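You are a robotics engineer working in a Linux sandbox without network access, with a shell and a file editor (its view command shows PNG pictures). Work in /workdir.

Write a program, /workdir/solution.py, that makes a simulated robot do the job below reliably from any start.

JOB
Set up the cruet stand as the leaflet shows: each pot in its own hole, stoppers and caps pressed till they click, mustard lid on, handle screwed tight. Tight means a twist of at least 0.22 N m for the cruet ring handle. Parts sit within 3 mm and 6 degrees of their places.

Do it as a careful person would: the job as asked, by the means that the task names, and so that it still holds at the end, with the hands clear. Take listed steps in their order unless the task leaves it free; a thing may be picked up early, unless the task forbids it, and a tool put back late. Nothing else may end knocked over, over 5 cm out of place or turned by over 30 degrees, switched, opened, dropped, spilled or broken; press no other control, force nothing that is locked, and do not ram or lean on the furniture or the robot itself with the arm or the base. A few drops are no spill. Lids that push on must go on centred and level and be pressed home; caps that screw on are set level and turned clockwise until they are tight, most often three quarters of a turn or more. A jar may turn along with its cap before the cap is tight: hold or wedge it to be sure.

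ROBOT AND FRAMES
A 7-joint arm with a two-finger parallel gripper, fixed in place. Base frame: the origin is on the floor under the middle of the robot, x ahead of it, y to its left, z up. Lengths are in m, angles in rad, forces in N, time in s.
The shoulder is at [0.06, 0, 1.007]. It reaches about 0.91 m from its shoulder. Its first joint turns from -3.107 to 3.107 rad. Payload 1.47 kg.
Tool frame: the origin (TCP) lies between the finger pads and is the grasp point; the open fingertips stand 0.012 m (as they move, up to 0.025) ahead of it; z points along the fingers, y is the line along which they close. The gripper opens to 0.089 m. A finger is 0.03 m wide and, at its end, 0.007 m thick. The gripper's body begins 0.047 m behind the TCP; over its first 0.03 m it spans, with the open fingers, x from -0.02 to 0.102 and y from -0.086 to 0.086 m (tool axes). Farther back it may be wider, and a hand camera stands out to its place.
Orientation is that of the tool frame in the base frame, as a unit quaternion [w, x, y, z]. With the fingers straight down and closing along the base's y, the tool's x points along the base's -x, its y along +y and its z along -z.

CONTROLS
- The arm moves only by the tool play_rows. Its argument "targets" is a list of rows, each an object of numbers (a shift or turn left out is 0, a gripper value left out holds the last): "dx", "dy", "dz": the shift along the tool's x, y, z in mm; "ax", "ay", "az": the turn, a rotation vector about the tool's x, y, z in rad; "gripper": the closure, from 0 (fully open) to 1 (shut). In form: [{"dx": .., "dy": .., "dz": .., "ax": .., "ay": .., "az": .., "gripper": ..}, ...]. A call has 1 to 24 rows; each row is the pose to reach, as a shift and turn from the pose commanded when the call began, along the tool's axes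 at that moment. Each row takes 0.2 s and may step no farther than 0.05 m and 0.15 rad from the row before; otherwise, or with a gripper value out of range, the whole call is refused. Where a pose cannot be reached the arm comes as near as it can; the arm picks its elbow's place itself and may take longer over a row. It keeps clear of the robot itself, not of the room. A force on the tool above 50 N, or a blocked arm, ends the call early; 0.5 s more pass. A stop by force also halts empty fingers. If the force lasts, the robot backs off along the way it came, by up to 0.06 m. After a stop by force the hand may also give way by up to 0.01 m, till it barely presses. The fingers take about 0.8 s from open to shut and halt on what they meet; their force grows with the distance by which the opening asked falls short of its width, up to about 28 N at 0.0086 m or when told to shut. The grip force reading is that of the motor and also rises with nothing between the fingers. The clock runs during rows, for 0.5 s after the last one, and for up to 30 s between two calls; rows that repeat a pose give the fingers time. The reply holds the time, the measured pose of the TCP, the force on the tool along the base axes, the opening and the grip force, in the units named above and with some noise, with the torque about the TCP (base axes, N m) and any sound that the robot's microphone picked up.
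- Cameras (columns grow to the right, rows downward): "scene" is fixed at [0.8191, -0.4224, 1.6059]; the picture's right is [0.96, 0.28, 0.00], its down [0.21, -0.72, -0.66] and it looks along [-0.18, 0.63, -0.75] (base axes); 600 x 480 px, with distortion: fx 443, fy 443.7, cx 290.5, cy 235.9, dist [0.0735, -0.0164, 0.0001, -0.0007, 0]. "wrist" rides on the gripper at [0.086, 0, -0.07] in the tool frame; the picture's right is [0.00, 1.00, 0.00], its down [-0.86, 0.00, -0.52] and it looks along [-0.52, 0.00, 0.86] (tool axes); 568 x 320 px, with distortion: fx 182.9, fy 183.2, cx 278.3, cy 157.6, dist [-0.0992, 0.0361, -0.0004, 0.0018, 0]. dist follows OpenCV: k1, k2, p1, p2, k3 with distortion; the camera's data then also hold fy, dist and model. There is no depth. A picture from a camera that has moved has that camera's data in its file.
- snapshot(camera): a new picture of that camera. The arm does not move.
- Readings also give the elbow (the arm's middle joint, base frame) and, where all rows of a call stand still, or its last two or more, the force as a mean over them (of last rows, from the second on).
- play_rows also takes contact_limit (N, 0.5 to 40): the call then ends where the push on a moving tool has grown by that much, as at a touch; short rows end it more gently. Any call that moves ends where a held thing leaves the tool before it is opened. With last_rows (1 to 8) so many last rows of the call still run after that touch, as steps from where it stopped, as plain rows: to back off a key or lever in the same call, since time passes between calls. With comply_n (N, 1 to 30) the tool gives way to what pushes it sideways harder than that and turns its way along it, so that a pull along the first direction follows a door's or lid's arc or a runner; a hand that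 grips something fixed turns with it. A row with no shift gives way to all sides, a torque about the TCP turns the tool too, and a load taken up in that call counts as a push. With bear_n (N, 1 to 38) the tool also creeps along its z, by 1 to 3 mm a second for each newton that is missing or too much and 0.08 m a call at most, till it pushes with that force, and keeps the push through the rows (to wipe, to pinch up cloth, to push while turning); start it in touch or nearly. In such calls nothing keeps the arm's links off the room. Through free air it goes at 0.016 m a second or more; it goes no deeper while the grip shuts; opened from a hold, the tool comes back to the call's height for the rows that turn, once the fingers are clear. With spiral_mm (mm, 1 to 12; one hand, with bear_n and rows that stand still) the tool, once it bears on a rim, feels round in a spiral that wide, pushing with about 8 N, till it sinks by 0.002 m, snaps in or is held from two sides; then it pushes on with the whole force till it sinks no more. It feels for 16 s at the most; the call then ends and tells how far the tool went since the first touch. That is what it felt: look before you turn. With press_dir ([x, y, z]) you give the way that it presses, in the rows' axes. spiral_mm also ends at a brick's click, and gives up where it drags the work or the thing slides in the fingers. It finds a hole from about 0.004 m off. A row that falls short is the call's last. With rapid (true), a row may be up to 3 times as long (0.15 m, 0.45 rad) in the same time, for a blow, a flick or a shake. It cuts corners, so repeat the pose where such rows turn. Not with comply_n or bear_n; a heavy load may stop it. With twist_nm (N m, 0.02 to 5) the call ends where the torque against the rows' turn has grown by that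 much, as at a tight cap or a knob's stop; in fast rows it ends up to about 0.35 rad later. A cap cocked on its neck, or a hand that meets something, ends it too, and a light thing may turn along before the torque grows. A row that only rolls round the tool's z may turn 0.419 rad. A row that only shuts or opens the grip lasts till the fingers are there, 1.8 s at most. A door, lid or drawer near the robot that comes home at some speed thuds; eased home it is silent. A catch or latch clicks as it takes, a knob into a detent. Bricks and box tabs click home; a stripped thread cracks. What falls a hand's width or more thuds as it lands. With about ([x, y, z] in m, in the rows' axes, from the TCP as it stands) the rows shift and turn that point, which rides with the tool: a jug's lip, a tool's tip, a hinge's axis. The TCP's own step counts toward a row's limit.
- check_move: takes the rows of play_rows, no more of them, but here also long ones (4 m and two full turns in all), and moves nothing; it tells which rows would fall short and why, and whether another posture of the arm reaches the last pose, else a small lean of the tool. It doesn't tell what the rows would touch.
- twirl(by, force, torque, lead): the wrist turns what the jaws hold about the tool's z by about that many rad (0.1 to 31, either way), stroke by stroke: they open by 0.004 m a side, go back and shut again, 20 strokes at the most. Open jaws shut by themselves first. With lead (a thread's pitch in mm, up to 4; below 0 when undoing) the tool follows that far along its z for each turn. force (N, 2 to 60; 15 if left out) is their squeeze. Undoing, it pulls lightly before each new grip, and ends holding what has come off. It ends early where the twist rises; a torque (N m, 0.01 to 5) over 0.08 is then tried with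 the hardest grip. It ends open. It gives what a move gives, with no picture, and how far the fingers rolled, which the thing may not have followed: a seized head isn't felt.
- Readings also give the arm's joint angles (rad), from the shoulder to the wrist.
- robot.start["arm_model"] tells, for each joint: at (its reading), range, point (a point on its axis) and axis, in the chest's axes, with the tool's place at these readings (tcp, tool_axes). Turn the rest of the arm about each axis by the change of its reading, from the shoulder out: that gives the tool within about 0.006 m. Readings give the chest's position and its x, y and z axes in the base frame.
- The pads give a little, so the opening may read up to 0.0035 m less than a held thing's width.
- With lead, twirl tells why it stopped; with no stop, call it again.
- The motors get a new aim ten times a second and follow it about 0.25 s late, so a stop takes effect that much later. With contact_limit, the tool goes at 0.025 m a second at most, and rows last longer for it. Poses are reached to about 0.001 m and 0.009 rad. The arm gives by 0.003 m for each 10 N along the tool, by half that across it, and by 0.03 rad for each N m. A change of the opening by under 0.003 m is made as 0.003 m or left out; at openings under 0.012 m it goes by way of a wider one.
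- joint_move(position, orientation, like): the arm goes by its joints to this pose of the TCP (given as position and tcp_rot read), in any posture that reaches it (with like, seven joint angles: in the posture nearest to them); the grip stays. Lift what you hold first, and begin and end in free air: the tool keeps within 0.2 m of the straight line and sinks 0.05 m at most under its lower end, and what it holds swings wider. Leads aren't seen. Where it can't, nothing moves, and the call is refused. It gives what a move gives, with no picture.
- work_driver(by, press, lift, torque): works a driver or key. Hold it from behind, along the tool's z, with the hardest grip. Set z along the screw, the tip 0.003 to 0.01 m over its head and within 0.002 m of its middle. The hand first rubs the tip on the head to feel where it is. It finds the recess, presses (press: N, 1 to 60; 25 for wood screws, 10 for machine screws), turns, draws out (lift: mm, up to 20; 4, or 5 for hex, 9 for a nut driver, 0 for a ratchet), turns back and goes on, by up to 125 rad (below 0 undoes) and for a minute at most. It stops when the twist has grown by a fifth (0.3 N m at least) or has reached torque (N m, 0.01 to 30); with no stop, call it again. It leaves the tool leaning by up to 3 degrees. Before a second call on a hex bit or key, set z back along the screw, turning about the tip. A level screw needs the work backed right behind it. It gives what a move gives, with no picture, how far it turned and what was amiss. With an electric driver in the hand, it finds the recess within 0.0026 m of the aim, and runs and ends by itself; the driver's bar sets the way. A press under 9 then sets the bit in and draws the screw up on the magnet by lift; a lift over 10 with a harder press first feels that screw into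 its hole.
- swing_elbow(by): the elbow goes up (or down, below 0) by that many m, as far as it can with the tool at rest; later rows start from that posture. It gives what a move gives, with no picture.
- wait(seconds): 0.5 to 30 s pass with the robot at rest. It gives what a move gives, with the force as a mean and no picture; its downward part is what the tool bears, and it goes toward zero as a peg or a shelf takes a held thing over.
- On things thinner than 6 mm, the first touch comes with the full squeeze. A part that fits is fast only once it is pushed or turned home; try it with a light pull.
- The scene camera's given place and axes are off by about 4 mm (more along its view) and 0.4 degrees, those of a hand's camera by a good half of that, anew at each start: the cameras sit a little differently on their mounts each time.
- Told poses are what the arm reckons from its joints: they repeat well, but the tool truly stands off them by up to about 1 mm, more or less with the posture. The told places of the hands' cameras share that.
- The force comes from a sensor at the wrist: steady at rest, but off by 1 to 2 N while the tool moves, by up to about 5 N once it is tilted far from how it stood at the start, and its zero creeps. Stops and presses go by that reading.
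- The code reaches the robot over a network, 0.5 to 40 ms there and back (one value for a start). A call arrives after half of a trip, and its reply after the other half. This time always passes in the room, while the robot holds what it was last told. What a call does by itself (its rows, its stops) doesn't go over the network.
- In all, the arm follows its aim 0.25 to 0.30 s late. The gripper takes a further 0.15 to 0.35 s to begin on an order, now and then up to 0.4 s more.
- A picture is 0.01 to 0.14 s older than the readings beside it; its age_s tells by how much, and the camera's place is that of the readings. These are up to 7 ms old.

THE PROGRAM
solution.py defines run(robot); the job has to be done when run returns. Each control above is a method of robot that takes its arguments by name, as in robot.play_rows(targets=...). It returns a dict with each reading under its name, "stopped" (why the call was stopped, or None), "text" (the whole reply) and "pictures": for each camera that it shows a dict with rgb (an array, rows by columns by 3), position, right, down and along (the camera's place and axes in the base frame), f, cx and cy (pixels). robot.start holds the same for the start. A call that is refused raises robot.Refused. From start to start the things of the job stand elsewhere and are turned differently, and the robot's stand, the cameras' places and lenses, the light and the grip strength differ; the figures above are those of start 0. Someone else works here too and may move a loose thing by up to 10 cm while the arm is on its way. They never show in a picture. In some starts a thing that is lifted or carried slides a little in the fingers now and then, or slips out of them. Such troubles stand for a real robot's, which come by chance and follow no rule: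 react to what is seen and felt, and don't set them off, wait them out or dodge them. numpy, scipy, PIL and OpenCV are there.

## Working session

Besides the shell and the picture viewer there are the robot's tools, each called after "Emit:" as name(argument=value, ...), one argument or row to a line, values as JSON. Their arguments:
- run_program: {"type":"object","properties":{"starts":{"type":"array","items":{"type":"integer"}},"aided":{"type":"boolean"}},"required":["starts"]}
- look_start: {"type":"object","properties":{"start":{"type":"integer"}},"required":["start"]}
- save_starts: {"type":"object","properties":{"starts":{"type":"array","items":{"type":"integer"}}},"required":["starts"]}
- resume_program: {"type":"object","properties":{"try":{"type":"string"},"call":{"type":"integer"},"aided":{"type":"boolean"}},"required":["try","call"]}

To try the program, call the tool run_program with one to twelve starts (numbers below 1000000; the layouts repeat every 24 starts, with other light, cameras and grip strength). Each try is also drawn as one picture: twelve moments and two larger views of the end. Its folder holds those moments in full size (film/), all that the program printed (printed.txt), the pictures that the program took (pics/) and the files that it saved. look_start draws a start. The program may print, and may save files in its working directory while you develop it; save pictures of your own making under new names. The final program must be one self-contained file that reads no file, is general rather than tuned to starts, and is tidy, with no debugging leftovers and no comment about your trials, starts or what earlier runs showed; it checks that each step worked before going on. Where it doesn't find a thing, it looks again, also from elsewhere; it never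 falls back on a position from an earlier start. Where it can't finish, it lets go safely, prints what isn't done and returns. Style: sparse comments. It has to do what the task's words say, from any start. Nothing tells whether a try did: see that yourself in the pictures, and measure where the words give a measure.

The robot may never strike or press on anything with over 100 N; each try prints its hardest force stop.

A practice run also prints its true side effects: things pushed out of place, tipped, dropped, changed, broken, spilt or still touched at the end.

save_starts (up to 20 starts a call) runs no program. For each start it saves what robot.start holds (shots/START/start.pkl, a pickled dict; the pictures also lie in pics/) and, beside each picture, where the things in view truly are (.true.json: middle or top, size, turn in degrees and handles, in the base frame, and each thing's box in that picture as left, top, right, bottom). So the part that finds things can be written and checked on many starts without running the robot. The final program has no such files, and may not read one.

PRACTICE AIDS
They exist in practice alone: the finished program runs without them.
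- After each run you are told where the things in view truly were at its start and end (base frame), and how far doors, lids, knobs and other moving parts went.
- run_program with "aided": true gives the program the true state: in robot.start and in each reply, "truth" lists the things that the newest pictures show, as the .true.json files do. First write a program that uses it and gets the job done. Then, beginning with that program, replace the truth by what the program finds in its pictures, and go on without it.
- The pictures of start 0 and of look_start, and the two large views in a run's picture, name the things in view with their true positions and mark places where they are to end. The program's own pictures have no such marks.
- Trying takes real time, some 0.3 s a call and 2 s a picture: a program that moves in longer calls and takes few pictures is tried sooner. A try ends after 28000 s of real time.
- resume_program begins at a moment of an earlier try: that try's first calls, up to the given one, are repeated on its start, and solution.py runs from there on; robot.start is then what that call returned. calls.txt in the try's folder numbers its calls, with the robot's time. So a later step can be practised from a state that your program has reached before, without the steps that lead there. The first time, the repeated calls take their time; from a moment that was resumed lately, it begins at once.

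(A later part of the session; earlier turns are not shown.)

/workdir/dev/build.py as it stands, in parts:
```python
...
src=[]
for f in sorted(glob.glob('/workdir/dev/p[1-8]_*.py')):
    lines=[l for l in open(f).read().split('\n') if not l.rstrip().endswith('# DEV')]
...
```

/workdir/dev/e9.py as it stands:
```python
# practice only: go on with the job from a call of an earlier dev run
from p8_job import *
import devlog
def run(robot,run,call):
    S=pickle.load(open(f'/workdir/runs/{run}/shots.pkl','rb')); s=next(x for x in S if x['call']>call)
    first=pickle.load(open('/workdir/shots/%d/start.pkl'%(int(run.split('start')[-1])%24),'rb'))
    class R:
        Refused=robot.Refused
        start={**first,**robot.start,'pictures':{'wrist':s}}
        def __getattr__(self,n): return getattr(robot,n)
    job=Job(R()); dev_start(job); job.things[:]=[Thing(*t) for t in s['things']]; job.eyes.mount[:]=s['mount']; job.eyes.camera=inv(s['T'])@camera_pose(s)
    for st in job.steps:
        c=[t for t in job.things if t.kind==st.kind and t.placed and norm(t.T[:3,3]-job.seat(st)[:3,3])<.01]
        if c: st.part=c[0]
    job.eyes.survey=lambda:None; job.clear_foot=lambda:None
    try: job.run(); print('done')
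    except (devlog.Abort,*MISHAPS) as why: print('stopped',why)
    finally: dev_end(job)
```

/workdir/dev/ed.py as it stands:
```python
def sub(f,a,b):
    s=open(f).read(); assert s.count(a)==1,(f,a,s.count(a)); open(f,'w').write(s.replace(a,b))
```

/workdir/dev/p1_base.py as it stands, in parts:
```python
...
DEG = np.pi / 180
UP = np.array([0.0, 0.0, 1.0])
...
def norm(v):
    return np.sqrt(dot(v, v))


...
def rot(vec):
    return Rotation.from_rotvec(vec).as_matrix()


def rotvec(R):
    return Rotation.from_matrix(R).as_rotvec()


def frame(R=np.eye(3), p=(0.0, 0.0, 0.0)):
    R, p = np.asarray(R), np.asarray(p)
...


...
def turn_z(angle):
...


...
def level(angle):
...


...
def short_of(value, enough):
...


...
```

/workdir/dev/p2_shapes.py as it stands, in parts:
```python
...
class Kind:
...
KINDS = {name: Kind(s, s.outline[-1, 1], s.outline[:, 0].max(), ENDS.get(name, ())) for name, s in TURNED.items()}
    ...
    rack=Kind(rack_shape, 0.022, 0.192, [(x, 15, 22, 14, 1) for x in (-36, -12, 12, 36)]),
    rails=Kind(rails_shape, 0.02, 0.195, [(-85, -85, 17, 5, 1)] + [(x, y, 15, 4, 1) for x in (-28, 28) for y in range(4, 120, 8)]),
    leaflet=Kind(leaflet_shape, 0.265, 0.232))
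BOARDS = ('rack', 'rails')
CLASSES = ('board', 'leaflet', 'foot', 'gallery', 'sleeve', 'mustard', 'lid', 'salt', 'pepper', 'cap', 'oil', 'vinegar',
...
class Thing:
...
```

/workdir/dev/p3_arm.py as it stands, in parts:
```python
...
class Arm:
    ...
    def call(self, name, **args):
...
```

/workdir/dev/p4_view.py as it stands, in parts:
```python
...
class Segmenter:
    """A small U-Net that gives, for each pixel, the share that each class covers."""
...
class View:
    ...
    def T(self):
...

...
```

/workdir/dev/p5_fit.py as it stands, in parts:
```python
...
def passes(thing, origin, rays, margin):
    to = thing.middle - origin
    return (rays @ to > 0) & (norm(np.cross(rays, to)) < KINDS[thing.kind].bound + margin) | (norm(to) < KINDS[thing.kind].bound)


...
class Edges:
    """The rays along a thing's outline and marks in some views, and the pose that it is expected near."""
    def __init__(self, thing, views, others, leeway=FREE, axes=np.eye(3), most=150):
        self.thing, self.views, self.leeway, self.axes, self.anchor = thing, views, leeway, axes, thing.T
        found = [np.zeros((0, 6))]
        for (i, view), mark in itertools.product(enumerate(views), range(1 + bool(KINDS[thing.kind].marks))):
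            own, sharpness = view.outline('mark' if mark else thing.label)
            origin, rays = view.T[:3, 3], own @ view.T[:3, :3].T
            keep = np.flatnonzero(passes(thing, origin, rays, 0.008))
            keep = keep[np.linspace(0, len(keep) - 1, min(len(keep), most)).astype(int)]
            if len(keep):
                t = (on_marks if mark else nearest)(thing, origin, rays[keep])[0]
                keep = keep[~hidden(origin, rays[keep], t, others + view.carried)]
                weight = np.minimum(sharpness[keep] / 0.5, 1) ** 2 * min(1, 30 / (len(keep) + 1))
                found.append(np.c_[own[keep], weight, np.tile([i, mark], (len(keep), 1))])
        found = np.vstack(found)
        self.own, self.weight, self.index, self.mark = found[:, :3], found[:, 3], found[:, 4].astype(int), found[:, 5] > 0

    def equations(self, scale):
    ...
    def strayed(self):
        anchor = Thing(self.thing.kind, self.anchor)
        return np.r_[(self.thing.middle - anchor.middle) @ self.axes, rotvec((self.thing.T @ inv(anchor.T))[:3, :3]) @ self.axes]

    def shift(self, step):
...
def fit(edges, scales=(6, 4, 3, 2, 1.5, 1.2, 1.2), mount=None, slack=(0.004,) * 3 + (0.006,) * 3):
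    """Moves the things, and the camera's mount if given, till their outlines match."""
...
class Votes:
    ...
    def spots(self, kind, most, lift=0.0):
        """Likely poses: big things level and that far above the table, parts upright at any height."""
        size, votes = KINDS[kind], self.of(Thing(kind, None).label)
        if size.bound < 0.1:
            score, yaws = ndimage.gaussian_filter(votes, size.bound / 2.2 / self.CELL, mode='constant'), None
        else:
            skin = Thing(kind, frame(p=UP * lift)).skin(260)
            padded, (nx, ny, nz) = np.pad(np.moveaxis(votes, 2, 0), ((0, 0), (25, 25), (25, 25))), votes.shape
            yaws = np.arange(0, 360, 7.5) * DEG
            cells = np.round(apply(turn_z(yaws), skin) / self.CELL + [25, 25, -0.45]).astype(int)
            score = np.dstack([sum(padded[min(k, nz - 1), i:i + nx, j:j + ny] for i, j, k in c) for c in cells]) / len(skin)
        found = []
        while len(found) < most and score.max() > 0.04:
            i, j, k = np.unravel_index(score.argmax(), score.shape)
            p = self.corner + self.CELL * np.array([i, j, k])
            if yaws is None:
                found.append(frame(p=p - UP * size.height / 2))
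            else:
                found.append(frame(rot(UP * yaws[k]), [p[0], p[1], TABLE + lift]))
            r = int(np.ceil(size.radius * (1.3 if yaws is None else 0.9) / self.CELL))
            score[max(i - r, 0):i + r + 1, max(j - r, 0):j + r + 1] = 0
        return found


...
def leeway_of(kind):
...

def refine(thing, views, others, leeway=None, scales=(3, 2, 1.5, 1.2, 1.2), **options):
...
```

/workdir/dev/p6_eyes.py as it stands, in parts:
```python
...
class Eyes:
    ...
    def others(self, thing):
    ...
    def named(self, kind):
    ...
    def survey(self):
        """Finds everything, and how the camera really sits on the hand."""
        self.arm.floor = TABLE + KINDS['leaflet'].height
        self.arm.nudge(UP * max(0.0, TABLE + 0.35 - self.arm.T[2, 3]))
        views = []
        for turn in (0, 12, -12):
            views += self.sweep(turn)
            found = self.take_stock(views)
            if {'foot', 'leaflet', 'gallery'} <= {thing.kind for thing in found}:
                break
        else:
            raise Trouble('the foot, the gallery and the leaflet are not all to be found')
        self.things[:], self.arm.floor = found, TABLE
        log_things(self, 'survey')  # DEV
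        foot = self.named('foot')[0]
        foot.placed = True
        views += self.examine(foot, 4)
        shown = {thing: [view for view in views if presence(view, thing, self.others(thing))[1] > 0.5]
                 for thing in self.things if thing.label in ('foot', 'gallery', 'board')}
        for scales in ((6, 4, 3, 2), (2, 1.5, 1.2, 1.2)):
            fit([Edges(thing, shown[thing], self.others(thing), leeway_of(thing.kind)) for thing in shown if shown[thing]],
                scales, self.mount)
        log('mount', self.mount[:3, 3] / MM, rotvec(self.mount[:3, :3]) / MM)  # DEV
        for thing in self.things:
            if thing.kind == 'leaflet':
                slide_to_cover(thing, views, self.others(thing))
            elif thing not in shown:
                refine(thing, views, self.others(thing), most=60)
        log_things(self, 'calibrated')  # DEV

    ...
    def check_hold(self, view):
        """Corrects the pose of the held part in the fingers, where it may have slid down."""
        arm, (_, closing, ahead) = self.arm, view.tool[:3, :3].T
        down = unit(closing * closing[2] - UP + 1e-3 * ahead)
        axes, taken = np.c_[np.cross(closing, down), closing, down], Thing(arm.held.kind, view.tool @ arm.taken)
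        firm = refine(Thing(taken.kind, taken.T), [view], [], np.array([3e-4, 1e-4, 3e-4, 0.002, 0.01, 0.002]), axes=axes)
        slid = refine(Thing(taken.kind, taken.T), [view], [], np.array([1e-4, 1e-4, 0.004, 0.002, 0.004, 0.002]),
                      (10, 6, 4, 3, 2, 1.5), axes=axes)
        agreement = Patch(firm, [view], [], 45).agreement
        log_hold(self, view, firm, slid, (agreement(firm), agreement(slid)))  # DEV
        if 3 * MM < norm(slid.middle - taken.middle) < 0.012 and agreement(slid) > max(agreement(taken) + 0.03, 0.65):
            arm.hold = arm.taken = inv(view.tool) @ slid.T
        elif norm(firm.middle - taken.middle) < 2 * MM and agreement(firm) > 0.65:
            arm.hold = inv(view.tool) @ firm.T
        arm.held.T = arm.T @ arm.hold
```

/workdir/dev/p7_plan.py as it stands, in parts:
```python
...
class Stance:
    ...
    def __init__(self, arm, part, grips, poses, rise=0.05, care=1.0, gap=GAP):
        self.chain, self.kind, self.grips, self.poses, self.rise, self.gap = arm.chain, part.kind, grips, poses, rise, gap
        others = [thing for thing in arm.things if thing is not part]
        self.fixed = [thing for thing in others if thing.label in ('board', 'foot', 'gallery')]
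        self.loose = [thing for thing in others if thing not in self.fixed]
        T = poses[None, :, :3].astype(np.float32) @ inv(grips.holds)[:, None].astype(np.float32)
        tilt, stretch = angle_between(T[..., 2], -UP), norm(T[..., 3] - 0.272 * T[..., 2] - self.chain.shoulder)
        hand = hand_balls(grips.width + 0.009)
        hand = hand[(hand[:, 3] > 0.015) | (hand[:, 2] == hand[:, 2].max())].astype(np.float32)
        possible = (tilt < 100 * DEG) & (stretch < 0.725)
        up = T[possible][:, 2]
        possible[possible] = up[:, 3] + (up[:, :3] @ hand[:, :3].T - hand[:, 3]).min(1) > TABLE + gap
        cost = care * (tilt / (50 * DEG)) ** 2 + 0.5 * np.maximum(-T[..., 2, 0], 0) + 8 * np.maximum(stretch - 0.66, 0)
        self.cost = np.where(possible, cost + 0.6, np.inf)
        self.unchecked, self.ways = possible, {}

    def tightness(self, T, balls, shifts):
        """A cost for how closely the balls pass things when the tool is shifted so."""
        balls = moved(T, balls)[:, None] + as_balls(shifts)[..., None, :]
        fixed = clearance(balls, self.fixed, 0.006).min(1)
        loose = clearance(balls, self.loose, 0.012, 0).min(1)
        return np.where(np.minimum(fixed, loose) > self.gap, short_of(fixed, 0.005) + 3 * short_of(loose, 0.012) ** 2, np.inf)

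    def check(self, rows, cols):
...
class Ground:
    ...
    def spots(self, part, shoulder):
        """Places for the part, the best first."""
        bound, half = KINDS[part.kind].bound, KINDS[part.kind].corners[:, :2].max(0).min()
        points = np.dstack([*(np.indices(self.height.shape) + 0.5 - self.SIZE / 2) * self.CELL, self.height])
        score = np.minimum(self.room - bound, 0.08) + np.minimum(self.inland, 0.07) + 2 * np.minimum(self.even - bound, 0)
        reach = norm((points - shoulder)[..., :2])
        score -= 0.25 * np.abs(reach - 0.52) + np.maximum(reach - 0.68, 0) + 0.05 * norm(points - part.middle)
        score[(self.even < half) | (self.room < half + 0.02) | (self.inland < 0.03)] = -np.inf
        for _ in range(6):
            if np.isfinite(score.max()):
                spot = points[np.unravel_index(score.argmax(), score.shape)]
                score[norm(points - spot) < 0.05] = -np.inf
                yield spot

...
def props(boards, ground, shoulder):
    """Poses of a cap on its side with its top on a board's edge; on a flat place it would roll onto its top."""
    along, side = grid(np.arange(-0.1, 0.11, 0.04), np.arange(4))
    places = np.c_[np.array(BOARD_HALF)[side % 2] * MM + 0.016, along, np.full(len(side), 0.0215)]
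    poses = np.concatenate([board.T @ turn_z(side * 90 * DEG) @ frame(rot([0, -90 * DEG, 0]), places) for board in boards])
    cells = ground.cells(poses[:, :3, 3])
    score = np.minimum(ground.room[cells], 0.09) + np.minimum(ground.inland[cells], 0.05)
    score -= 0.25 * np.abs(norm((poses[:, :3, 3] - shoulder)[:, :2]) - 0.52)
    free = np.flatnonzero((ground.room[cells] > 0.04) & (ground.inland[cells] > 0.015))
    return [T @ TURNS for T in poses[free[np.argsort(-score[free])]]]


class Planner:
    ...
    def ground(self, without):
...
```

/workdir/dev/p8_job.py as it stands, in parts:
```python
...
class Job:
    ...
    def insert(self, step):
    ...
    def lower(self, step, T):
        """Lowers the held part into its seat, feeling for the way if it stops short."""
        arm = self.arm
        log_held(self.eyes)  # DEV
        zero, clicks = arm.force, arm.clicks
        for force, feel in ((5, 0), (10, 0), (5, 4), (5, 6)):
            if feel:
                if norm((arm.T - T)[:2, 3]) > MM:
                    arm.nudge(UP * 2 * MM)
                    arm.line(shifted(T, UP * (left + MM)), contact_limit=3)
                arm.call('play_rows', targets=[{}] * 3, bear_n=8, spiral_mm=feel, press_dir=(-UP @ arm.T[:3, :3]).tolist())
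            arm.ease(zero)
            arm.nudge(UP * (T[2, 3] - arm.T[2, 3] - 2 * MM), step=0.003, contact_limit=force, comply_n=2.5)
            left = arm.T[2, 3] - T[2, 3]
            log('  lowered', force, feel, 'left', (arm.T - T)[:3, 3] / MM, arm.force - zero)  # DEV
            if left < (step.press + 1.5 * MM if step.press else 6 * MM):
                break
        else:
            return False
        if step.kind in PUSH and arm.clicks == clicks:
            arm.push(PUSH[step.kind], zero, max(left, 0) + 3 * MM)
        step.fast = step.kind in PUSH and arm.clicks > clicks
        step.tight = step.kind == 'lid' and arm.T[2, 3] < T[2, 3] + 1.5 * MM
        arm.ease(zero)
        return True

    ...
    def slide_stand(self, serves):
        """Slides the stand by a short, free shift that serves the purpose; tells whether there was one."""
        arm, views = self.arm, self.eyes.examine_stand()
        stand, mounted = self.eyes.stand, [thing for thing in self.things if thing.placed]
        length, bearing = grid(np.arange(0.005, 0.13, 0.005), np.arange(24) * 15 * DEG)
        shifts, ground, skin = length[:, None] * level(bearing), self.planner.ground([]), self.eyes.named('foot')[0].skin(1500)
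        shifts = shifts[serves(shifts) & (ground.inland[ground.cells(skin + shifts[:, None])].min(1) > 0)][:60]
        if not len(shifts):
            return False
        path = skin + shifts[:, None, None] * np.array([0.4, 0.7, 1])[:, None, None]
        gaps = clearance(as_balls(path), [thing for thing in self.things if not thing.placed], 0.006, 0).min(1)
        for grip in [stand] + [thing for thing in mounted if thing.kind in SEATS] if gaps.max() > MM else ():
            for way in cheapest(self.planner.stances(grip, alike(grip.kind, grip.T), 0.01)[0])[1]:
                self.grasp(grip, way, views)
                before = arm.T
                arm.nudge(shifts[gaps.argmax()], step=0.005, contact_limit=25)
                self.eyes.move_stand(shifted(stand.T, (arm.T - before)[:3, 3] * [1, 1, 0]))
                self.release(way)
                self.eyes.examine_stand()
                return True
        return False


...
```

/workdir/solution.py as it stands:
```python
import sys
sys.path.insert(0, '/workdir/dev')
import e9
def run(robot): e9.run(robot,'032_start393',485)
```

```bash
cd /workdir/dev; cat ed.py; cat > /tmp/e.py <<'E'
import sys; sys.path.insert(0,'/workdir/dev')
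from ed import sub
sub('p2_shapes.py',"""    rails=Kind(rails_shape, 0.02, 0.195, [(-85, -85, 17, 5, 1)] + [(x, y, 15, 4, 1) for x in (-28, 28) for y in range(4, 120, 8)]),
""","""    rails=Kind(rails_shape, 0.02, 0.195,
               [(-85, -85, 17, 5, 1)] + [(x, y, 15, 4, 1) for x in (-28, 28) for y in range(4, 120, 8)]),
""")
sub('p5_fit.py',"""    to = thing.middle - origin
    return (rays @ to > 0) & (norm(np.cross(rays, to)) < KINDS[thing.kind].bound + margin) | (norm(to) < KINDS[thing.kind].bound)
""","""    to, bound = thing.middle - origin, KINDS[thing.kind].bound
    return (rays @ to > 0) & (norm(np.cross(rays, to)) < bound + margin) | (norm(to) < bound)
""")
sub('p5_fit.py',"""        self.own, self.weight, self.index, self.mark = found[:, :3], found[:, 3], found[:, 4].astype(int), found[:, 5] > 0
""","""        self.own, self.weight = found[:, :3], found[:, 3]
        self.index, self.mark = found[:, 4].astype(int), found[:, 5] > 0
""")
sub('p5_fit.py',"""        anchor = Thing(self.thing.kind, self.anchor)
        return np.r_[(self.thing.middle - anchor.middle) @ self.axes, rotvec((self.thing.T @ inv(anchor.T))[:3, :3]) @ self.axes]
""","""        now, anchor = self.thing, Thing(self.thing.kind, self.anchor)
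        return np.r_[(now.middle - anchor.middle) @ self.axes, rotvec((now.T @ inv(anchor.T))[:3, :3]) @ self.axes]
""")
sub('p5_fit.py',"""            score = np.dstack([sum(padded[min(k, nz - 1), i:i + nx, j:j + ny] for i, j, k in c) for c in cells]) / len(skin)
""","""            sums = [sum(padded[min(k, nz - 1), i:i + nx, j:j + ny] for i, j, k in turned) for turned in cells]
            score = np.dstack(sums) / len(skin)
""")
sub('p6_eyes.py',"""            fit([Edges(thing, shown[thing], self.others(thing), leeway_of(thing.kind)) for thing in shown if shown[thing]],
                scales, self.mount)
""","""            fit([Edges(thing, seen, self.others(thing), leeway_of(thing.kind)) for thing, seen in shown.items() if seen],
                scales, self.mount)
""")
sub('p6_eyes.py',"""            fit([Edges(thing, seen, self.others(thing), leeway_of(thing.kind)) for thing, seen in shown.items() if seen],
                scales, self.mount)
""","""            fit([Edges(thing, seen, self.others(thing), leeway_of(thing.kind))
                 for thing, seen in shown.items() if seen], scales, self.mount)
""")
sub('p6_eyes.py',"""        firm = refine(Thing(taken.kind, taken.T), [view], [], np.array([3e-4, 1e-4, 3e-4, 0.002, 0.01, 0.002]), axes=axes)
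""","""        firm = refine(Thing(taken.kind, taken.T), [view], [], np.array([3e-4, 1e-4, 3e-4, 0.002, 0.01, 0.002]),
                      axes=axes)
""")
sub('p7_plan.py',"""        self.chain, self.kind, self.grips, self.poses, self.rise, self.gap = arm.chain, part.kind, grips, poses, rise, gap
""","""        self.chain, self.kind, self.grips, self.poses = arm.chain, part.kind, grips, poses
        self.rise, self.gap = rise, gap
""")
sub('p7_plan.py',"""        return np.where(np.minimum(fixed, loose) > self.gap, short_of(fixed, 0.005) + 3 * short_of(loose, 0.012) ** 2, np.inf)
""","""        cost = short_of(fixed, 0.005) + 3 * short_of(loose, 0.012) ** 2
        return np.where(np.minimum(fixed, loose) > self.gap, cost, np.inf)
""")
sub('p7_plan.py',"""        score = np.minimum(self.room - bound, 0.08) + np.minimum(self.inland, 0.07) + 2 * np.minimum(self.even - bound, 0)
""","""        score = np.minimum(self.room - bound, 0.08) + np.minimum(self.inland, 0.07)
        score += 2 * np.minimum(self.even - bound, 0)
""")
sub('p7_plan.py',"""    poses = np.concatenate([board.T @ turn_z(side * 90 * DEG) @ frame(rot([0, -90 * DEG, 0]), places) for board in boards])
""","""    edges = turn_z(side * 90 * DEG) @ frame(rot([0, -90 * DEG, 0]), places)
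    poses = np.concatenate([board.T @ edges for board in boards])
""")
sub('p8_job.py',"""                arm.call('play_rows', targets=[{}] * 3, bear_n=8, spiral_mm=feel, press_dir=(-UP @ arm.T[:3, :3]).tolist())
""","""                down = -UP @ arm.T[:3, :3]
                arm.call('play_rows', targets=[{}] * 3, bear_n=8, spiral_mm=feel, press_dir=down.tolist())
""")
sub('p8_job.py',"""        shifts, ground, skin = length[:, None] * level(bearing), self.planner.ground([]), self.eyes.named('foot')[0].skin(1500)
""","""        shifts, ground = length[:, None] * level(bearing), self.planner.ground([])
        skin = self.eyes.named('foot')[0].skin(1500)
""")
E
python3 /tmp/e.py; python3 build.py ../nets/n10.pkl;  awk 'length>120 {print NR": "length}' ../solution.py; cd /tmp && python3 -c "
import importlib.util as u
s=u.spec_from_file_location('s','/workdir/solution.py'); m=u.module_from_spec(s); import sys; sys.modules['s']=m; s.loader.exec_module(m); print(len(m.Segmenter().weights))"
```

```text
def sub(f,a,b):
    s=open(f).read(); assert s.count(a)==1,(f,a,s.count(a)); open(f,'w').write(s.replace(a,b))
/workdir/solution.py 571142 bytes 5920 lines
19
```

Emit:
run_program(
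  starts=[396,397,398,399,400,401,402,403,404,405,406,407],
  aided=false,
)

```text
start 396: the program ran to its end; ended at 989 s after 716 calls; force stops 0; side effects: none; picture: runs/034_start396/film.png
truly, at the start (base frame, m): cruet stand foot middle [0.605, 0.348, 0.789], turned -44.0 degrees; cruet spacer sleeve middle [0.739, -0.073, 0.758], turned 68.0 degrees; cruet gallery plate middle [0.817, 0.13, 0.77], turned 135.0 degrees; stoneware oil cruet middle [0.57, 0.64, 0.763], turned -53.0 degrees; stoneware vinegar cruet middle [0.269, 0.761, 0.763], turned 38.0 degrees; china salt pot middle [0.297, 0.542, 0.78], turned -136.0 degrees; china pepper pot middle [0.22, 0.661, 0.756], turned 42.0 degrees; stoneware mustard pot middle [0.685, 0.085, 0.775], turned 170.0 degrees; mustard pot lid middle [0.509, 0.193, 0.754], turned -14.0 degrees; cruet stopper middle [0.278, 0.423, 0.762], turned 30.0 degrees; cruet stopper middle [0.368, 0.371, 0.762], turned -129.0 degrees; shaker cap middle [0.213, 0.555, 0.757], turned -136.0 degrees; shaker cap middle [0.51, 0.492, 0.755], turned -148.0 degrees; cruet ring handle middle [0.674, 0.174, 0.757], turned 113.0 degrees; cruet gallery board middle [0.745, 0.129, 0.75], turned -46.0 degrees
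truly, at the end (base frame, m): cruet stand foot middle [0.605, 0.347, 0.789], turned -44.0 degrees; cruet gallery plate middle [0.604, 0.346, 0.805], turned -44.0 degrees; stoneware oil cruet middle [0.585, 0.409, 0.819], turned -52.0 degrees; stoneware vinegar cruet middle [0.669, 0.328, 0.819], turned -69.0 degrees; china salt pot middle [0.533, 0.368, 0.794], turned 121.0 degrees; china pepper pot middle [0.627, 0.276, 0.794], turned 39.0 degrees; stoneware mustard pot middle [0.579, 0.319, 0.789], turned -47.0 degrees; mustard pot lid middle [0.579, 0.32, 0.823], turned 75.0 degrees; cruet stopper middle [0.585, 0.409, 0.879], turned 164.0 degrees; cruet stopper middle [0.669, 0.328, 0.879], turned 52.0 degrees; shaker cap middle [0.627, 0.276, 0.827], turned -60.0 degrees; shaker cap middle [0.533, 0.368, 0.827], turned -76.0 degrees; cruet ring handle middle [0.605, 0.347, 0.883], turned 159.0 degrees; cruet pot board middle [0.35, 0.537, 0.751], turned -46.0 degrees
The cruet stand is set up.

start 397: the program ran to its end; ended at 1029 s after 721 calls; force stops 0; side effects: none; picture: runs/034_start397/film.png
truly, at the start (base frame, m): cruet stand foot middle [0.494, 0.249, 0.789], turned -53.0 degrees; cruet spacer sleeve middle [0.766, -0.031, 0.762], turned 100.0 degrees; cruet gallery plate middle [0.681, 0.066, 0.771], turned -45.0 degrees; stoneware oil cruet middle [0.314, 0.564, 0.805], turned 46.0 degrees; stoneware vinegar cruet middle [0.376, 0.492, 0.805], turned -7.0 degrees; china salt pot middle [0.203, 0.328, 0.78], turned -59.0 degrees; china pepper pot middle [0.145, 0.368, 0.78], turned 79.0 degrees; stoneware mustard pot middle [0.605, -0.086, 0.775], turned -1.0 degrees; mustard pot lid middle [0.546, -0.034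, 0.762], turned -45.0 degrees; cruet stopper middle [0.181, 0.473, 0.762], turned -50.0 degrees; cruet stopper middle [0.301, 0.281, 0.754], turned 46.0 degrees; shaker cap middle [0.146, 0.548, 0.757], turned -70.0 degrees; shaker cap middle [0.348, 0.328, 0.749], turned 21.0 degrees; cruet ring handle middle [0.438, 0.019, 0.754], turned -82.0 degrees; cruet pot board middle [0.234, 0.455, 0.751], turned -52.0 degrees
truly, at the end (base frame, m): cruet stand foot middle [0.494, 0.249, 0.789], turned -53.0 degrees; cruet gallery plate middle [0.492, 0.248, 0.805], turned -53.0 degrees; stoneware oil cruet middle [0.483, 0.313, 0.819], turned 144.0 degrees; stoneware vinegar cruet middle [0.553, 0.221, 0.819], turned 105.0 degrees; china salt pot middle [0.425, 0.28, 0.794], turned 112.0 degrees; china pepper pot middle [0.505, 0.174, 0.794], turned 86.0 degrees; stoneware mustard pot middle [0.464, 0.226, 0.789], turned 84.0 degrees; mustard pot lid middle [0.464, 0.227, 0.823], turned 105.0 degrees; cruet stopper middle [0.553, 0.221, 0.879], turned -102.0 degrees; cruet stopper middle [0.483, 0.313, 0.879], turned 43.0 degrees; shaker cap middle [0.505, 0.174, 0.827], turned -138.0 degrees; shaker cap middle [0.425, 0.28, 0.827], turned 160.0 degrees; cruet ring handle middle [0.494, 0.249, 0.883], turned 106.0 degrees; cruet stand leaflet middle [0.823, 0.225, 0.873], turned -41.0 degrees; cruet gallery board middle [0.64, 0.025, 0.75], turned -45.0 degrees
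The cruet stand is set up.

start 398: the program ran to its end; ended at 1438 s after 1069 calls; force stops 0; side effects: none; picture: runs/034_start398/film.png
truly, at the start (base frame, m): cruet stand foot middle [0.591, 0.277, 0.789], turned -51.0 degrees; cruet spacer sleeve middle [0.756, -0.115, 0.762], turned 150.0 degrees; cruet gallery plate middle [0.787, 0.101, 0.771], turned -45.0 degrees; stoneware oil cruet middle [0.327, 0.624, 0.805], turned 170.0 degrees; stoneware vinegar cruet middle [0.374, 0.539, 0.805], turned -105.0 degrees; china salt pot middle [0.307, 0.464, 0.78], turned -63.0 degrees; china pepper pot middle [0.385, 0.371, 0.78], turned -45.0 degrees; stoneware mustard pot middle [0.879, -0.078, 0.76], turned 50.0 degrees; mustard pot lid middle [0.652, 0.001, 0.762], turned -45.0 degrees; cruet stopper middle [0.354, 0.405, 0.762], turned -110.0 degrees; cruet stopper middle [0.296, 0.54, 0.762], turned 138.0 degrees; shaker cap middle [0.199, 0.393, 0.754], turned -58.0 degrees; shaker cap middle [0.456, 0.397, 0.757], turned -59.0 degrees; cruet ring handle middle [0.562, 0.043, 0.754], turned -42.0 degrees
truly, at the end (base frame, m): cruet stand foot middle [0.589, 0.289, 0.789], turned -66.0 degrees; cruet gallery plate middle [0.588, 0.288, 0.805], turned -66.0 degrees; stoneware oil cruet middle [0.594, 0.354, 0.819], turned 136.0 degrees; stoneware vinegar cruet middle [0.641, 0.248, 0.819], turned 118.0 degrees; china salt pot middle [0.529, 0.334, 0.794], turned 53.0 degrees; china pepper pot middle [0.584, 0.214, 0.794], turned -8.0 degrees; stoneware mustard pot middle [0.555, 0.273, 0.789], turned 90.0 degrees; mustard pot lid middle [0.554, 0.273, 0.823], turned 33.0 degrees; cruet stopper middle [0.594,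 0.354, 0.879], turned 8.0 degrees; cruet stopper middle [0.641, 0.248, 0.879], turned -74.0 degrees; shaker cap middle [0.529, 0.334, 0.827], turned -160.0 degrees; shaker cap middle [0.584, 0.214, 0.827], turned -6.0 degrees; cruet ring handle middle [0.589, 0.289, 0.883], turned 63.0 degrees; cruet gallery board middle [0.746, 0.06, 0.75], turned -45.0 degrees
The cruet stand is set up.

start 399: the program ran to its end; ended at 1046 s after 710 calls; force stops 0; side effects: none; picture: runs/034_start399/film.png
truly, at the start (base frame, m): cruet stand foot middle [0.481, 0.401, 0.789], turned -63.0 degrees; cruet spacer sleeve middle [0.734, 0.021, 0.753], turned -134.0 degrees; cruet gallery plate middle [0.726, 0.192, 0.77], turned 133.0 degrees; stoneware oil cruet middle [0.304, 0.706, 0.805], turned -105.0 degrees; stoneware vinegar cruet middle [0.369, 0.602, 0.805], turned 75.0 degrees; china salt pot middle [0.176, 0.672, 0.78], turned 95.0 degrees; china pepper pot middle [0.24, 0.505, 0.78], turned 177.0 degrees; stoneware mustard pot middle [0.655, 0.059, 0.775], turned -55.0 degrees; mustard pot lid middle [0.389, 0.195, 0.754], turned -85.0 degrees; cruet stopper middle [0.218, 0.438, 0.762], turned 137.0 degrees; cruet stopper middle [0.036, 0.654, 0.752], turned -142.0 degrees; shaker cap middle [0.132, 0.62, 0.757], turned 43.0 degrees; shaker cap middle [0.321, 0.526, 0.757], turned -51.0 degrees; cruet ring handle middle [0.502, 0.091, 0.755], turned 30.0 degrees; cruet pot board middle [0.247, 0.567, 0.751], turned -47.0 degrees
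truly, at the end (base frame, m): cruet stand foot middle [0.48, 0.399, 0.789], turned -63.0 degrees; cruet gallery plate middle [0.479, 0.398, 0.805], turned -63.0 degrees; stoneware oil cruet middle [0.481, 0.464, 0.819], turned -108.0 degrees; stoneware vinegar cruet middle [0.533, 0.36, 0.819], turned 56.0 degrees; china salt pot middle [0.419, 0.442, 0.794], turned -59.0 degrees; china pepper pot middle [0.477, 0.323, 0.794], turned -140.0 degrees; stoneware mustard pot middle [0.446, 0.382, 0.789], turned -178.0 degrees; mustard pot lid middle [0.446, 0.382, 0.823], turned 10.0 degrees; cruet stopper middle [0.533, 0.36, 0.879], turned 121.0 degrees; cruet stopper middle [0.481, 0.464, 0.879], turned 94.0 degrees; shaker cap middle [0.419, 0.442, 0.827], turned 146.0 degrees; shaker cap middle [0.477, 0.323, 0.827], turned 110.0 degrees; cruet ring handle middle [0.48, 0.399, 0.883], turned 113.0 degrees; cruet pot board middle [0.247, 0.567, 0.751], turned -47.0 degrees
The cruet stand is set up.

start 400: the program ran to its end; ended at 1021 s after 723 calls; force stops 0; side effects: none; picture: runs/034_start400/film.png
truly, at the start (base frame, m): cruet stand foot middle [0.452, 0.345, 0.789], turned -43.0 degrees; cruet spacer sleeve middle [0.57, -0.051, 0.754], turned -78.0 degrees; cruet gallery plate middle [0.649, 0.181, 0.771], turned -44.0 degrees; stoneware oil cruet middle [0.413, 0.6, 0.797], turned -161.0 degrees; stoneware vinegar cruet middle [0.306, 0.614, 0.805], turned 43.0 degrees; china salt pot middle [0.055, 0.525, 0.78], turned -93.0 degrees; china pepper pot middle [0.327, 0.397, 0.767], turned -120.0 degrees; stoneware mustard pot middle [0.563, 0.119, 0.775], turned -58.0 degrees; mustard pot lid middle [0.339,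 0.186, 0.754], turned 33.0 degrees; cruet stopper middle [0.343, 0.487, 0.762], turned 85.0 degrees; cruet stopper middle [0.061, 0.644, 0.754], turned 128.0 degrees; shaker cap middle [0.168, 0.362, 0.755], turned -44.0 degrees; shaker cap middle [0.173, 0.488, 0.757], turned 87.0 degrees; cruet ring handle middle [0.475, 0.087, 0.754], turned -164.0 degrees; cruet gallery board middle [0.609, 0.139, 0.75], turned -44.0 degrees
truly, at the end (base frame, m): cruet stand foot middle [0.458, 0.34, 0.789], turned -50.0 degrees; cruet gallery plate middle [0.457, 0.339, 0.805], turned -50.0 degrees; stoneware oil cruet middle [0.444, 0.404, 0.819], turned 164.0 degrees; stoneware vinegar cruet middle [0.519, 0.315, 0.819], turned -96.0 degrees; china salt pot middle [0.389, 0.367, 0.794], turned 52.0 degrees; china pepper pot middle [0.474, 0.267, 0.794], turned -180.0 degrees; stoneware mustard pot middle [0.429, 0.316, 0.789], turned -35.0 degrees; mustard pot lid middle [0.429, 0.315, 0.823], turned 116.0 degrees; cruet stopper middle [0.519, 0.315, 0.879], turned 97.0 degrees; cruet stopper middle [0.444, 0.404, 0.879], turned 82.0 degrees; shaker cap middle [0.389, 0.367, 0.827], turned 145.0 degrees; shaker cap middle [0.474, 0.267, 0.827], turned 81.0 degrees; cruet ring handle middle [0.458, 0.34, 0.883], turned 136.0 degrees; cruet pot board middle [0.202, 0.534, 0.751], turned -45.0 degrees
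The cruet stand is set up.

start 401: the program ran to its end; ended at 963 s after 668 calls; force stops 0; side effects: none; picture: runs/034_start401/film.png
truly, at the start (base frame, m): cruet stand foot middle [0.484, 0.46, 0.789], turned -132.0 degrees; cruet spacer sleeve middle [0.651, 0.047, 0.762], turned 152.0 degrees; cruet gallery plate middle [0.711, 0.246, 0.771], turned -45.0 degrees; stoneware oil cruet middle [0.224, 0.711, 0.805], turned 163.0 degrees; stoneware vinegar cruet middle [0.392, 0.653, 0.805], turned 140.0 degrees; china salt pot middle [0.469, 0.575, 0.77], turned -139.0 degrees; china pepper pot middle [0.235, 0.43, 0.78], turned 86.0 degrees; stoneware mustard pot middle [0.644, 0.116, 0.775], turned -140.0 degrees; mustard pot lid middle [0.494, 0.169, 0.759], turned -131.0 degrees; cruet stopper middle [0.176, 0.613, 0.762], turned -63.0 degrees; cruet stopper middle [0.108, 0.612, 0.762], turned -62.0 degrees; shaker cap middle [0.15, 0.515, 0.757], turned -146.0 degrees; shaker cap middle [0.313, 0.522, 0.757], turned -174.0 degrees; cruet ring handle middle [0.544, 0.126, 0.754], turned 84.0 degrees; cruet pot board middle [0.259, 0.601, 0.751], turned -46.0 degrees
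truly, at the end (base frame, m): cruet stand foot middle [0.484, 0.462, 0.789], turned -133.0 degrees; cruet gallery plate middle [0.483, 0.462, 0.805], turned -132.0 degrees; stoneware oil cruet middle [0.546, 0.485, 0.819], turned -178.0 degrees; stoneware vinegar cruet middle [0.468, 0.398, 0.819], turned 7.0 degrees; china salt pot middle [0.502, 0.535, 0.794], turned 142.0 degrees; china pepper pot middle [0.414, 0.437, 0.794], turned 59.0 degrees; stoneware mustard pot middle [0.456, 0.487, 0.789], turned 148.0 degrees; mustard pot lid middle [0.456, 0.487, 0.823], turned -148.0 degrees; cruet stopper middle [0.546, 0.485, 0.879], turned 55.0 degrees; cruet stopper middle [0.468, 0.398, 0.879], turned 135.0 degrees; shaker cap middle [0.502, 0.535, 0.827], turned -128.0 degrees; shaker cap middle [0.414, 0.437, 0.827], turned -70.0 degrees; cruet ring handle middle [0.484, 0.462, 0.883], turned 28.0 degrees; cruet pot board middle [0.259, 0.601, 0.751], turned -46.0 degrees
The cruet stand is set up.

start 402: the program ran to its end; ended at 1071 s after 759 calls; force stops 0; side effects: none; picture: runs/034_start402/film.png
truly, at the start (base frame, m): cruet stand foot middle [0.498, 0.397, 0.789], turned -49.0 degrees; cruet spacer sleeve middle [0.606, 0.005, 0.762], turned 38.0 degrees; cruet gallery plate middle [0.68, 0.201, 0.771], turned -45.0 degrees; stoneware oil cruet middle [0.312, 0.779, 0.763], turned 134.0 degrees; stoneware vinegar cruet middle [0.425, 0.689, 0.763], turned -38.0 degrees; china salt pot middle [0.335, 0.506, 0.78], turned -147.0 degrees; china pepper pot middle [0.127, 0.521, 0.78], turned -139.0 degrees; stoneware mustard pot middle [0.665, -0.03, 0.771], turned 23.0 degrees; mustard pot lid middle [0.553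, 0.144, 0.762], turned -40.0 degrees; cruet stopper middle [0.198, 0.485, 0.762], turned 43.0 degrees; cruet stopper middle [0.451, 0.539, 0.754], turned 126.0 degrees; shaker cap middle [0.194, 0.575, 0.757], turned 103.0 degrees; shaker cap middle [0.15, 0.665, 0.757], turned -125.0 degrees; cruet ring handle middle [0.478, 0.199, 0.754], turned 11.0 degrees; cruet gallery board middle [0.638, 0.159, 0.75], turned -45.0 degrees; cruet stand leaflet middle [0.834, 0.383, 0.873], turned -42.0 degrees
truly, at the end (base frame, m): cruet stand foot middle [0.496, 0.4, 0.789], turned -50.0 degrees; cruet gallery plate middle [0.495, 0.399, 0.805], turned -51.0 degrees; stoneware oil cruet middle [0.482, 0.464, 0.819], turned 143.0 degrees; stoneware vinegar cruet middle [0.557, 0.374, 0.819], turned -38.0 degrees; china salt pot middle [0.426, 0.427, 0.794], turned -170.0 degrees; china pepper pot middle [0.511, 0.325, 0.794], turned -129.0 degrees; stoneware mustard pot middle [0.467, 0.375, 0.789], turned -88.0 degrees; mustard pot lid middle [0.467, 0.375, 0.823], turned 2.0 degrees; cruet stopper middle [0.557, 0.374, 0.879], turned -37.0 degrees; cruet stopper middle [0.482, 0.464, 0.879], turned 99.0 degrees; shaker cap middle [0.426, 0.427, 0.827], turned 132.0 degrees; shaker cap middle [0.511, 0.325, 0.827], turned -11.0 degrees; cruet ring handle middle [0.496, 0.4, 0.883], turned 88.0 degrees; cruet gallery board middle [0.638, 0.159, 0.75], turned -45.0 degrees; cruet stand leaflet middle [0.834, 0.383, 0.873], turned -42.0 degrees
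The cruet stand is set up.

start 403: the program ran to its end; ended at 1374 s after 1040 calls; force stops 0; side effects: none; picture: runs/034_start403/film.png
truly, at the start (base frame, m): cruet stand foot middle [0.598, 0.312, 0.789], turned -48.0 degrees; cruet spacer sleeve middle [0.783, -0.097, 0.762], turned 67.0 degrees; cruet gallery plate middle [0.811, 0.064, 0.771], turned -49.0 degrees; stoneware oil cruet middle [0.392, 0.58, 0.805], turned -78.0 degrees; stoneware vinegar cruet middle [0.544, 0.59, 0.763], turned -41.0 degrees; china salt pot middle [0.526, 0.414, 0.768], turned -130.0 degrees; china pepper pot middle [0.355, 0.288, 0.78], turned -108.0 degrees; stoneware mustard pot middle [0.739, -0.026, 0.775], turned -49.0 degrees; mustard pot lid middle [0.628, 0.096, 0.759], turned -41.0 degrees; cruet stopper middle [0.31, 0.533, 0.762], turned -54.0 degrees; cruet stopper middle [0.258, 0.585, 0.754], turned 150.0 degrees; shaker cap middle [0.185, 0.433, 0.757], turned -134.0 degrees; shaker cap middle [0.421, 0.415, 0.757], turned 99.0 degrees; cruet ring handle middle [0.583, 0.015, 0.754], turned 2.0 degrees; cruet pot board middle [0.343, 0.463, 0.751], turned -45.0 degrees
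truly, at the end (base frame, m): cruet stand foot middle [0.599, 0.321, 0.789], turned -51.0 degrees; cruet gallery plate middle [0.598, 0.32, 0.805], turned -51.0 degrees; stoneware oil cruet middle [0.586, 0.385, 0.819], turned 154.0 degrees; stoneware vinegar cruet middle [0.659, 0.294, 0.819], turned -67.0 degrees; china salt pot middle [0.529, 0.35, 0.794], turned 36.0 degrees; china pepper pot middle [0.612, 0.247, 0.794], turned 61.0 degrees; stoneware mustard pot middle [0.569, 0.297, 0.789], turned 37.0 degrees; mustard pot lid middle [0.569, 0.298, 0.823], turned -46.0 degrees; cruet stopper middle [0.659, 0.294, 0.879], turned 7.0 degrees; cruet stopper middle [0.586, 0.385, 0.879], turned -147.0 degrees; shaker cap middle [0.529, 0.35, 0.827], turned 91.0 degrees; shaker cap middle [0.612, 0.247, 0.827], turned 123.0 degrees; cruet ring handle middle [0.599, 0.321, 0.883], turned 81.0 degrees; cruet pot board middle [0.343, 0.463, 0.751], turned -45.0 degrees
The cruet stand is set up.

start 404: the program ran to its end; ended at 1033 s after 737 calls; force stops 0; side effects: none; picture: runs/034_start404/film.png
truly, at the start (base frame, m): cruet stand foot middle [0.562, 0.343, 0.789], turned -42.0 degrees; cruet spacer sleeve middle [0.665, 0.049, 0.762], turned 116.0 degrees; cruet gallery plate middle [0.739, 0.136, 0.771], turned -44.0 degrees; stoneware oil cruet middle [0.223, 0.723, 0.763], turned 46.0 degrees; stoneware vinegar cruet middle [0.443, 0.5, 0.805], turned 107.0 degrees; china salt pot middle [0.371, 0.423, 0.78], turned -171.0 degrees; china pepper pot middle [0.285, 0.368, 0.78], turned 159.0 degrees; stoneware mustard pot middle [0.717, -0.108, 0.771], turned -132.0 degrees; mustard pot lid middle [0.625, 0.097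, 0.762], turned 79.0 degrees; cruet stopper middle [0.17, 0.469, 0.762], turned -113.0 degrees; cruet stopper middle [0.258, 0.453, 0.762], turned 3.0 degrees; shaker cap middle [0.121, 0.497, 0.755], turned -81.0 degrees; shaker cap middle [0.151, 0.548, 0.754], turned -133.0 degrees; cruet ring handle middle [0.547, 0.125, 0.754], turned 104.0 degrees; cruet pot board middle [0.308, 0.498, 0.751], turned -45.0 degrees
truly, at the end (base frame, m): cruet stand foot middle [0.562, 0.343, 0.789], turned -42.0 degrees; cruet gallery plate middle [0.561, 0.342, 0.805], turned -43.0 degrees; stoneware oil cruet middle [0.541, 0.404, 0.819], turned -108.0 degrees; stoneware vinegar cruet middle [0.626, 0.326, 0.819], turned 155.0 degrees; china salt pot middle [0.489, 0.36, 0.794], turned 153.0 degrees; china pepper pot middle [0.587, 0.273, 0.794], turned -32.0 degrees; stoneware mustard pot middle [0.537, 0.316, 0.789], turned -68.0 degrees; mustard pot lid middle [0.536, 0.316, 0.823], turned -31.0 degrees; cruet stopper middle [0.541, 0.404, 0.879], turned 139.0 degrees; cruet stopper middle [0.626, 0.326, 0.879], turned -119.0 degrees; shaker cap middle [0.489, 0.36, 0.827], turned -174.0 degrees; shaker cap middle [0.587, 0.273, 0.827], turned 148.0 degrees; cruet ring handle middle [0.562, 0.343, 0.883], turned 115.0 degrees; cruet pot board middle [0.308, 0.498, 0.751], turned -45.0 degrees
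The cruet stand is set up.

start 405: the program ran to its end; ended at 925 s after 647 calls; force stops 0; side effects: none; picture: runs/034_start405/film.png
truly, at the start (base frame, m): cruet stand foot middle [0.406, 0.311, 0.789], turned 37.0 degrees; cruet spacer sleeve middle [0.536, -0.113, 0.753], turned -51.0 degrees; cruet gallery plate middle [0.648, 0.113, 0.77], turned -57.0 degrees; stoneware oil cruet middle [0.335, 0.617, 0.797], turned 137.0 degrees; stoneware vinegar cruet middle [0.042, 0.67, 0.763], turned -131.0 degrees; china salt pot middle [-0.017, 0.563, 0.757], turned 44.0 degrees; china pepper pot middle [0.249, 0.436, 0.78], turned 111.0 degrees; stoneware mustard pot middle [0.57, -0.024, 0.775], turned -127.0 degrees; mustard pot lid middle [0.521, 0.195, 0.762], turned -135.0 degrees; cruet stopper middle [0.357, 0.501, 0.762], turned -26.0 degrees; cruet stopper middle [0.076, 0.467, 0.762], turned 20.0 degrees; shaker cap middle [-0.017, 0.467, 0.754], turned -169.0 degrees; shaker cap middle [0.212, 0.399, 0.757], turned -132.0 degrees; cruet ring handle middle [0.57, 0.243, 0.756], turned -103.0 degrees; cruet pot board middle [0.166, 0.498, 0.751], turned -45.0 degrees
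truly, at the end (base frame, m): cruet stand foot middle [0.403, 0.31, 0.789], turned 37.0 degrees; cruet gallery plate middle [0.404, 0.309, 0.805], turned 37.0 degrees; stoneware oil cruet middle [0.338, 0.298, 0.819], turned 98.0 degrees; stoneware vinegar cruet middle [0.431, 0.368, 0.819], turned -8.0 degrees; china salt pot middle [0.371, 0.241, 0.794], turned -174.0 degrees; china pepper pot middle [0.477, 0.321, 0.794], turned 149.0 degrees; stoneware mustard pot middle [0.426, 0.28, 0.789], turned -44.0 degrees; mustard pot lid middle [0.425, 0.28, 0.823], turned -75.0 degrees; cruet stopper middle [0.431, 0.368, 0.879], turned 169.0 degrees; cruet stopper middle [0.338, 0.298, 0.879], turned 147.0 degrees; shaker cap middle [0.371, 0.241, 0.827], turned 50.0 degrees; shaker cap middle [0.477, 0.321, 0.827], turned -161.0 degrees; cruet ring handle middle [0.403, 0.31, 0.883], turned 144.0 degrees; cruet gallery board middle [0.57, 0.088, 0.75], turned -44.0 degrees; cruet stand leaflet middle [0.74, 0.321, 0.873], turned -43.0 degrees
The cruet stand is set up.

start 406: the program ran to its end; ended at 941 s after 682 calls; force stops 0; side effects: none; picture: runs/034_start406/film.png
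truly, at the start (base frame, m): cruet stand foot middle [0.448, 0.371, 0.789], turned -43.0 degrees; cruet spacer sleeve middle [0.535, -0.018, 0.754], turned -145.0 degrees; cruet gallery plate middle [0.723, 0.108, 0.766], turned 146.0 degrees; stoneware oil cruet middle [0.143, 0.703, 0.797], turned -134.0 degrees; stoneware vinegar cruet middle [0.401, 0.585, 0.797], turned -171.0 degrees; china salt pot middle [0.144, 0.544, 0.78], turned 148.0 degrees; china pepper pot middle [0.227, 0.398, 0.78], turned -158.0 degrees; stoneware mustard pot middle [0.672, -0.072, 0.76], turned 45.0 degrees; mustard pot lid middle [0.33, 0.217, 0.754], turned 110.0 degrees; cruet stopper middle [0.29, 0.458, 0.762], turned -147.0 degrees; cruet stopper middle [0.004, 0.587, 0.754], turned -48.0 degrees; shaker cap middle [0.353, 0.487, 0.756], turned 157.0 degrees; shaker cap middle [0.083, 0.486, 0.757], turned 96.0 degrees; cruet ring handle middle [0.414, 0.097, 0.749], turned 17.0 degrees; cruet pot board middle [0.202, 0.534, 0.751], turned -45.0 degrees
truly, at the end (base frame, m): cruet stand foot middle [0.448, 0.371, 0.789], turned -43.0 degrees; cruet gallery plate middle [0.447, 0.37, 0.805], turned -43.0 degrees; stoneware oil cruet middle [0.426, 0.433, 0.819], turned 138.0 degrees; stoneware vinegar cruet middle [0.511, 0.353, 0.819], turned 84.0 degrees; china salt pot middle [0.375, 0.39, 0.794], turned -1.0 degrees; china pepper pot middle [0.471, 0.3, 0.794], turned -143.0 degrees; stoneware mustard pot middle [0.421, 0.344, 0.789], turned 99.0 degrees; mustard pot lid middle [0.421, 0.344, 0.823], turned 141.0 degrees; cruet stopper middle [0.426, 0.433, 0.879], turned -161.0 degrees; cruet stopper middle [0.511, 0.353, 0.879], turned -121.0 degrees; shaker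 cap middle [0.375, 0.39, 0.827], turned -85.0 degrees; shaker cap middle [0.471, 0.3, 0.827], turned 22.0 degrees; cruet ring handle middle [0.448, 0.371, 0.883], turned 68.0 degrees; cruet pot board middle [0.202, 0.534, 0.751], turned -45.0 degrees
The cruet stand is set up.

start 407: the program ran to its end; ended at 960 s after 690 calls; force stops 0; side effects: none; picture: runs/034_start407/film.png
truly, at the start (base frame, m): cruet stand foot middle [0.559, 0.177, 0.789], turned -47.0 degrees; cruet spacer sleeve middle [0.703, -0.144, 0.762], turned 39.0 degrees; cruet gallery plate middle [0.822, -0.064, 0.766], turned 120.0 degrees; stoneware oil cruet middle [0.364, 0.589, 0.764], turned -45.0 degrees; stoneware vinegar cruet middle [0.45, 0.371, 0.805], turned -144.0 degrees; china salt pot middle [0.232, 0.456, 0.78], turned -72.0 degrees; china pepper pot middle [0.377, 0.308, 0.78], turned -96.0 degrees; stoneware mustard pot middle [0.749, -0.228, 0.771], turned 54.0 degrees; mustard pot lid middle [0.605, -0.065, 0.762], turned 100.0 degrees; cruet stopper middle [0.306, 0.301, 0.762], turned 20.0 degrees; cruet stopper middle [0.366, 0.129, 0.752], turned -134.0 degrees; shaker cap middle [0.277, 0.241, 0.757], turned 127.0 degrees; cruet ring handle middle [0.453, 0.058, 0.749], turned -58.0 degrees; cruet gallery board middle [0.711, -0.046, 0.75], turned -45.0 degrees
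truly, at the end (base frame, m): cruet stand foot middle [0.56, 0.177, 0.789], turned -47.0 degrees; cruet gallery plate middle [0.559, 0.176, 0.805], turned -48.0 degrees; stoneware oil cruet middle [0.543, 0.24, 0.819], turned -179.0 degrees; stoneware vinegar cruet middle [0.621, 0.154, 0.819], turned 153.0 degrees; china salt pot middle [0.489, 0.201, 0.794], turned 161.0 degrees; china pepper pot middle [0.578, 0.104, 0.794], turned -97.0 degrees; stoneware mustard pot middle [0.531, 0.151, 0.789], turned -38.0 degrees; mustard pot lid middle [0.531, 0.152, 0.823], turned -21.0 degrees; cruet stopper middle [0.621, 0.154, 0.879], turned 54.0 degrees; cruet stopper middle [0.543, 0.24, 0.879], turned 71.0 degrees; shaker cap middle [0.489, 0.201, 0.827], turned -101.0 degrees; shaker cap middle [0.578, 0.104, 0.827], turned 179.0 degrees; cruet ring handle middle [0.56, 0.177, 0.883], turned 155.0 degrees; cruet gallery board middle [0.711, -0.046, 0.75], turned -45.0 degrees; cruet stand leaflet middle [0.879, 0.177, 0.873], turned -43.0 degrees
The cruet stand is set up.
```

```bash
cd /workdir; cp solution.py builds_v2.py; ls runs/034_start396; ls runs/034_start396/film; cat runs/034_start396/printed.txt; tail -n 3 /tmp/train11.txt; ps aux | grep -E "train|mine|chain|mk3" | grep -v grep | cut -c1-60,150-
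```

```text
calls.txt
film
film.png
pics
printed.txt
solution.py
00_0s.png
01_62s.png
02_88s.png
03_135s.png
04_179s.png
05_251s.png
06_312s.png
07_431s.png
08_535s.png
09_734s.png
10_858s.png
11_989s.png
The cruet stand is set up.
28000 loss 0.2809 edge 0.2688 8635s
29000 loss 0.2720 edge 0.2659 8830s
30000 loss 0.2676 edge 0.2631 9021s
```

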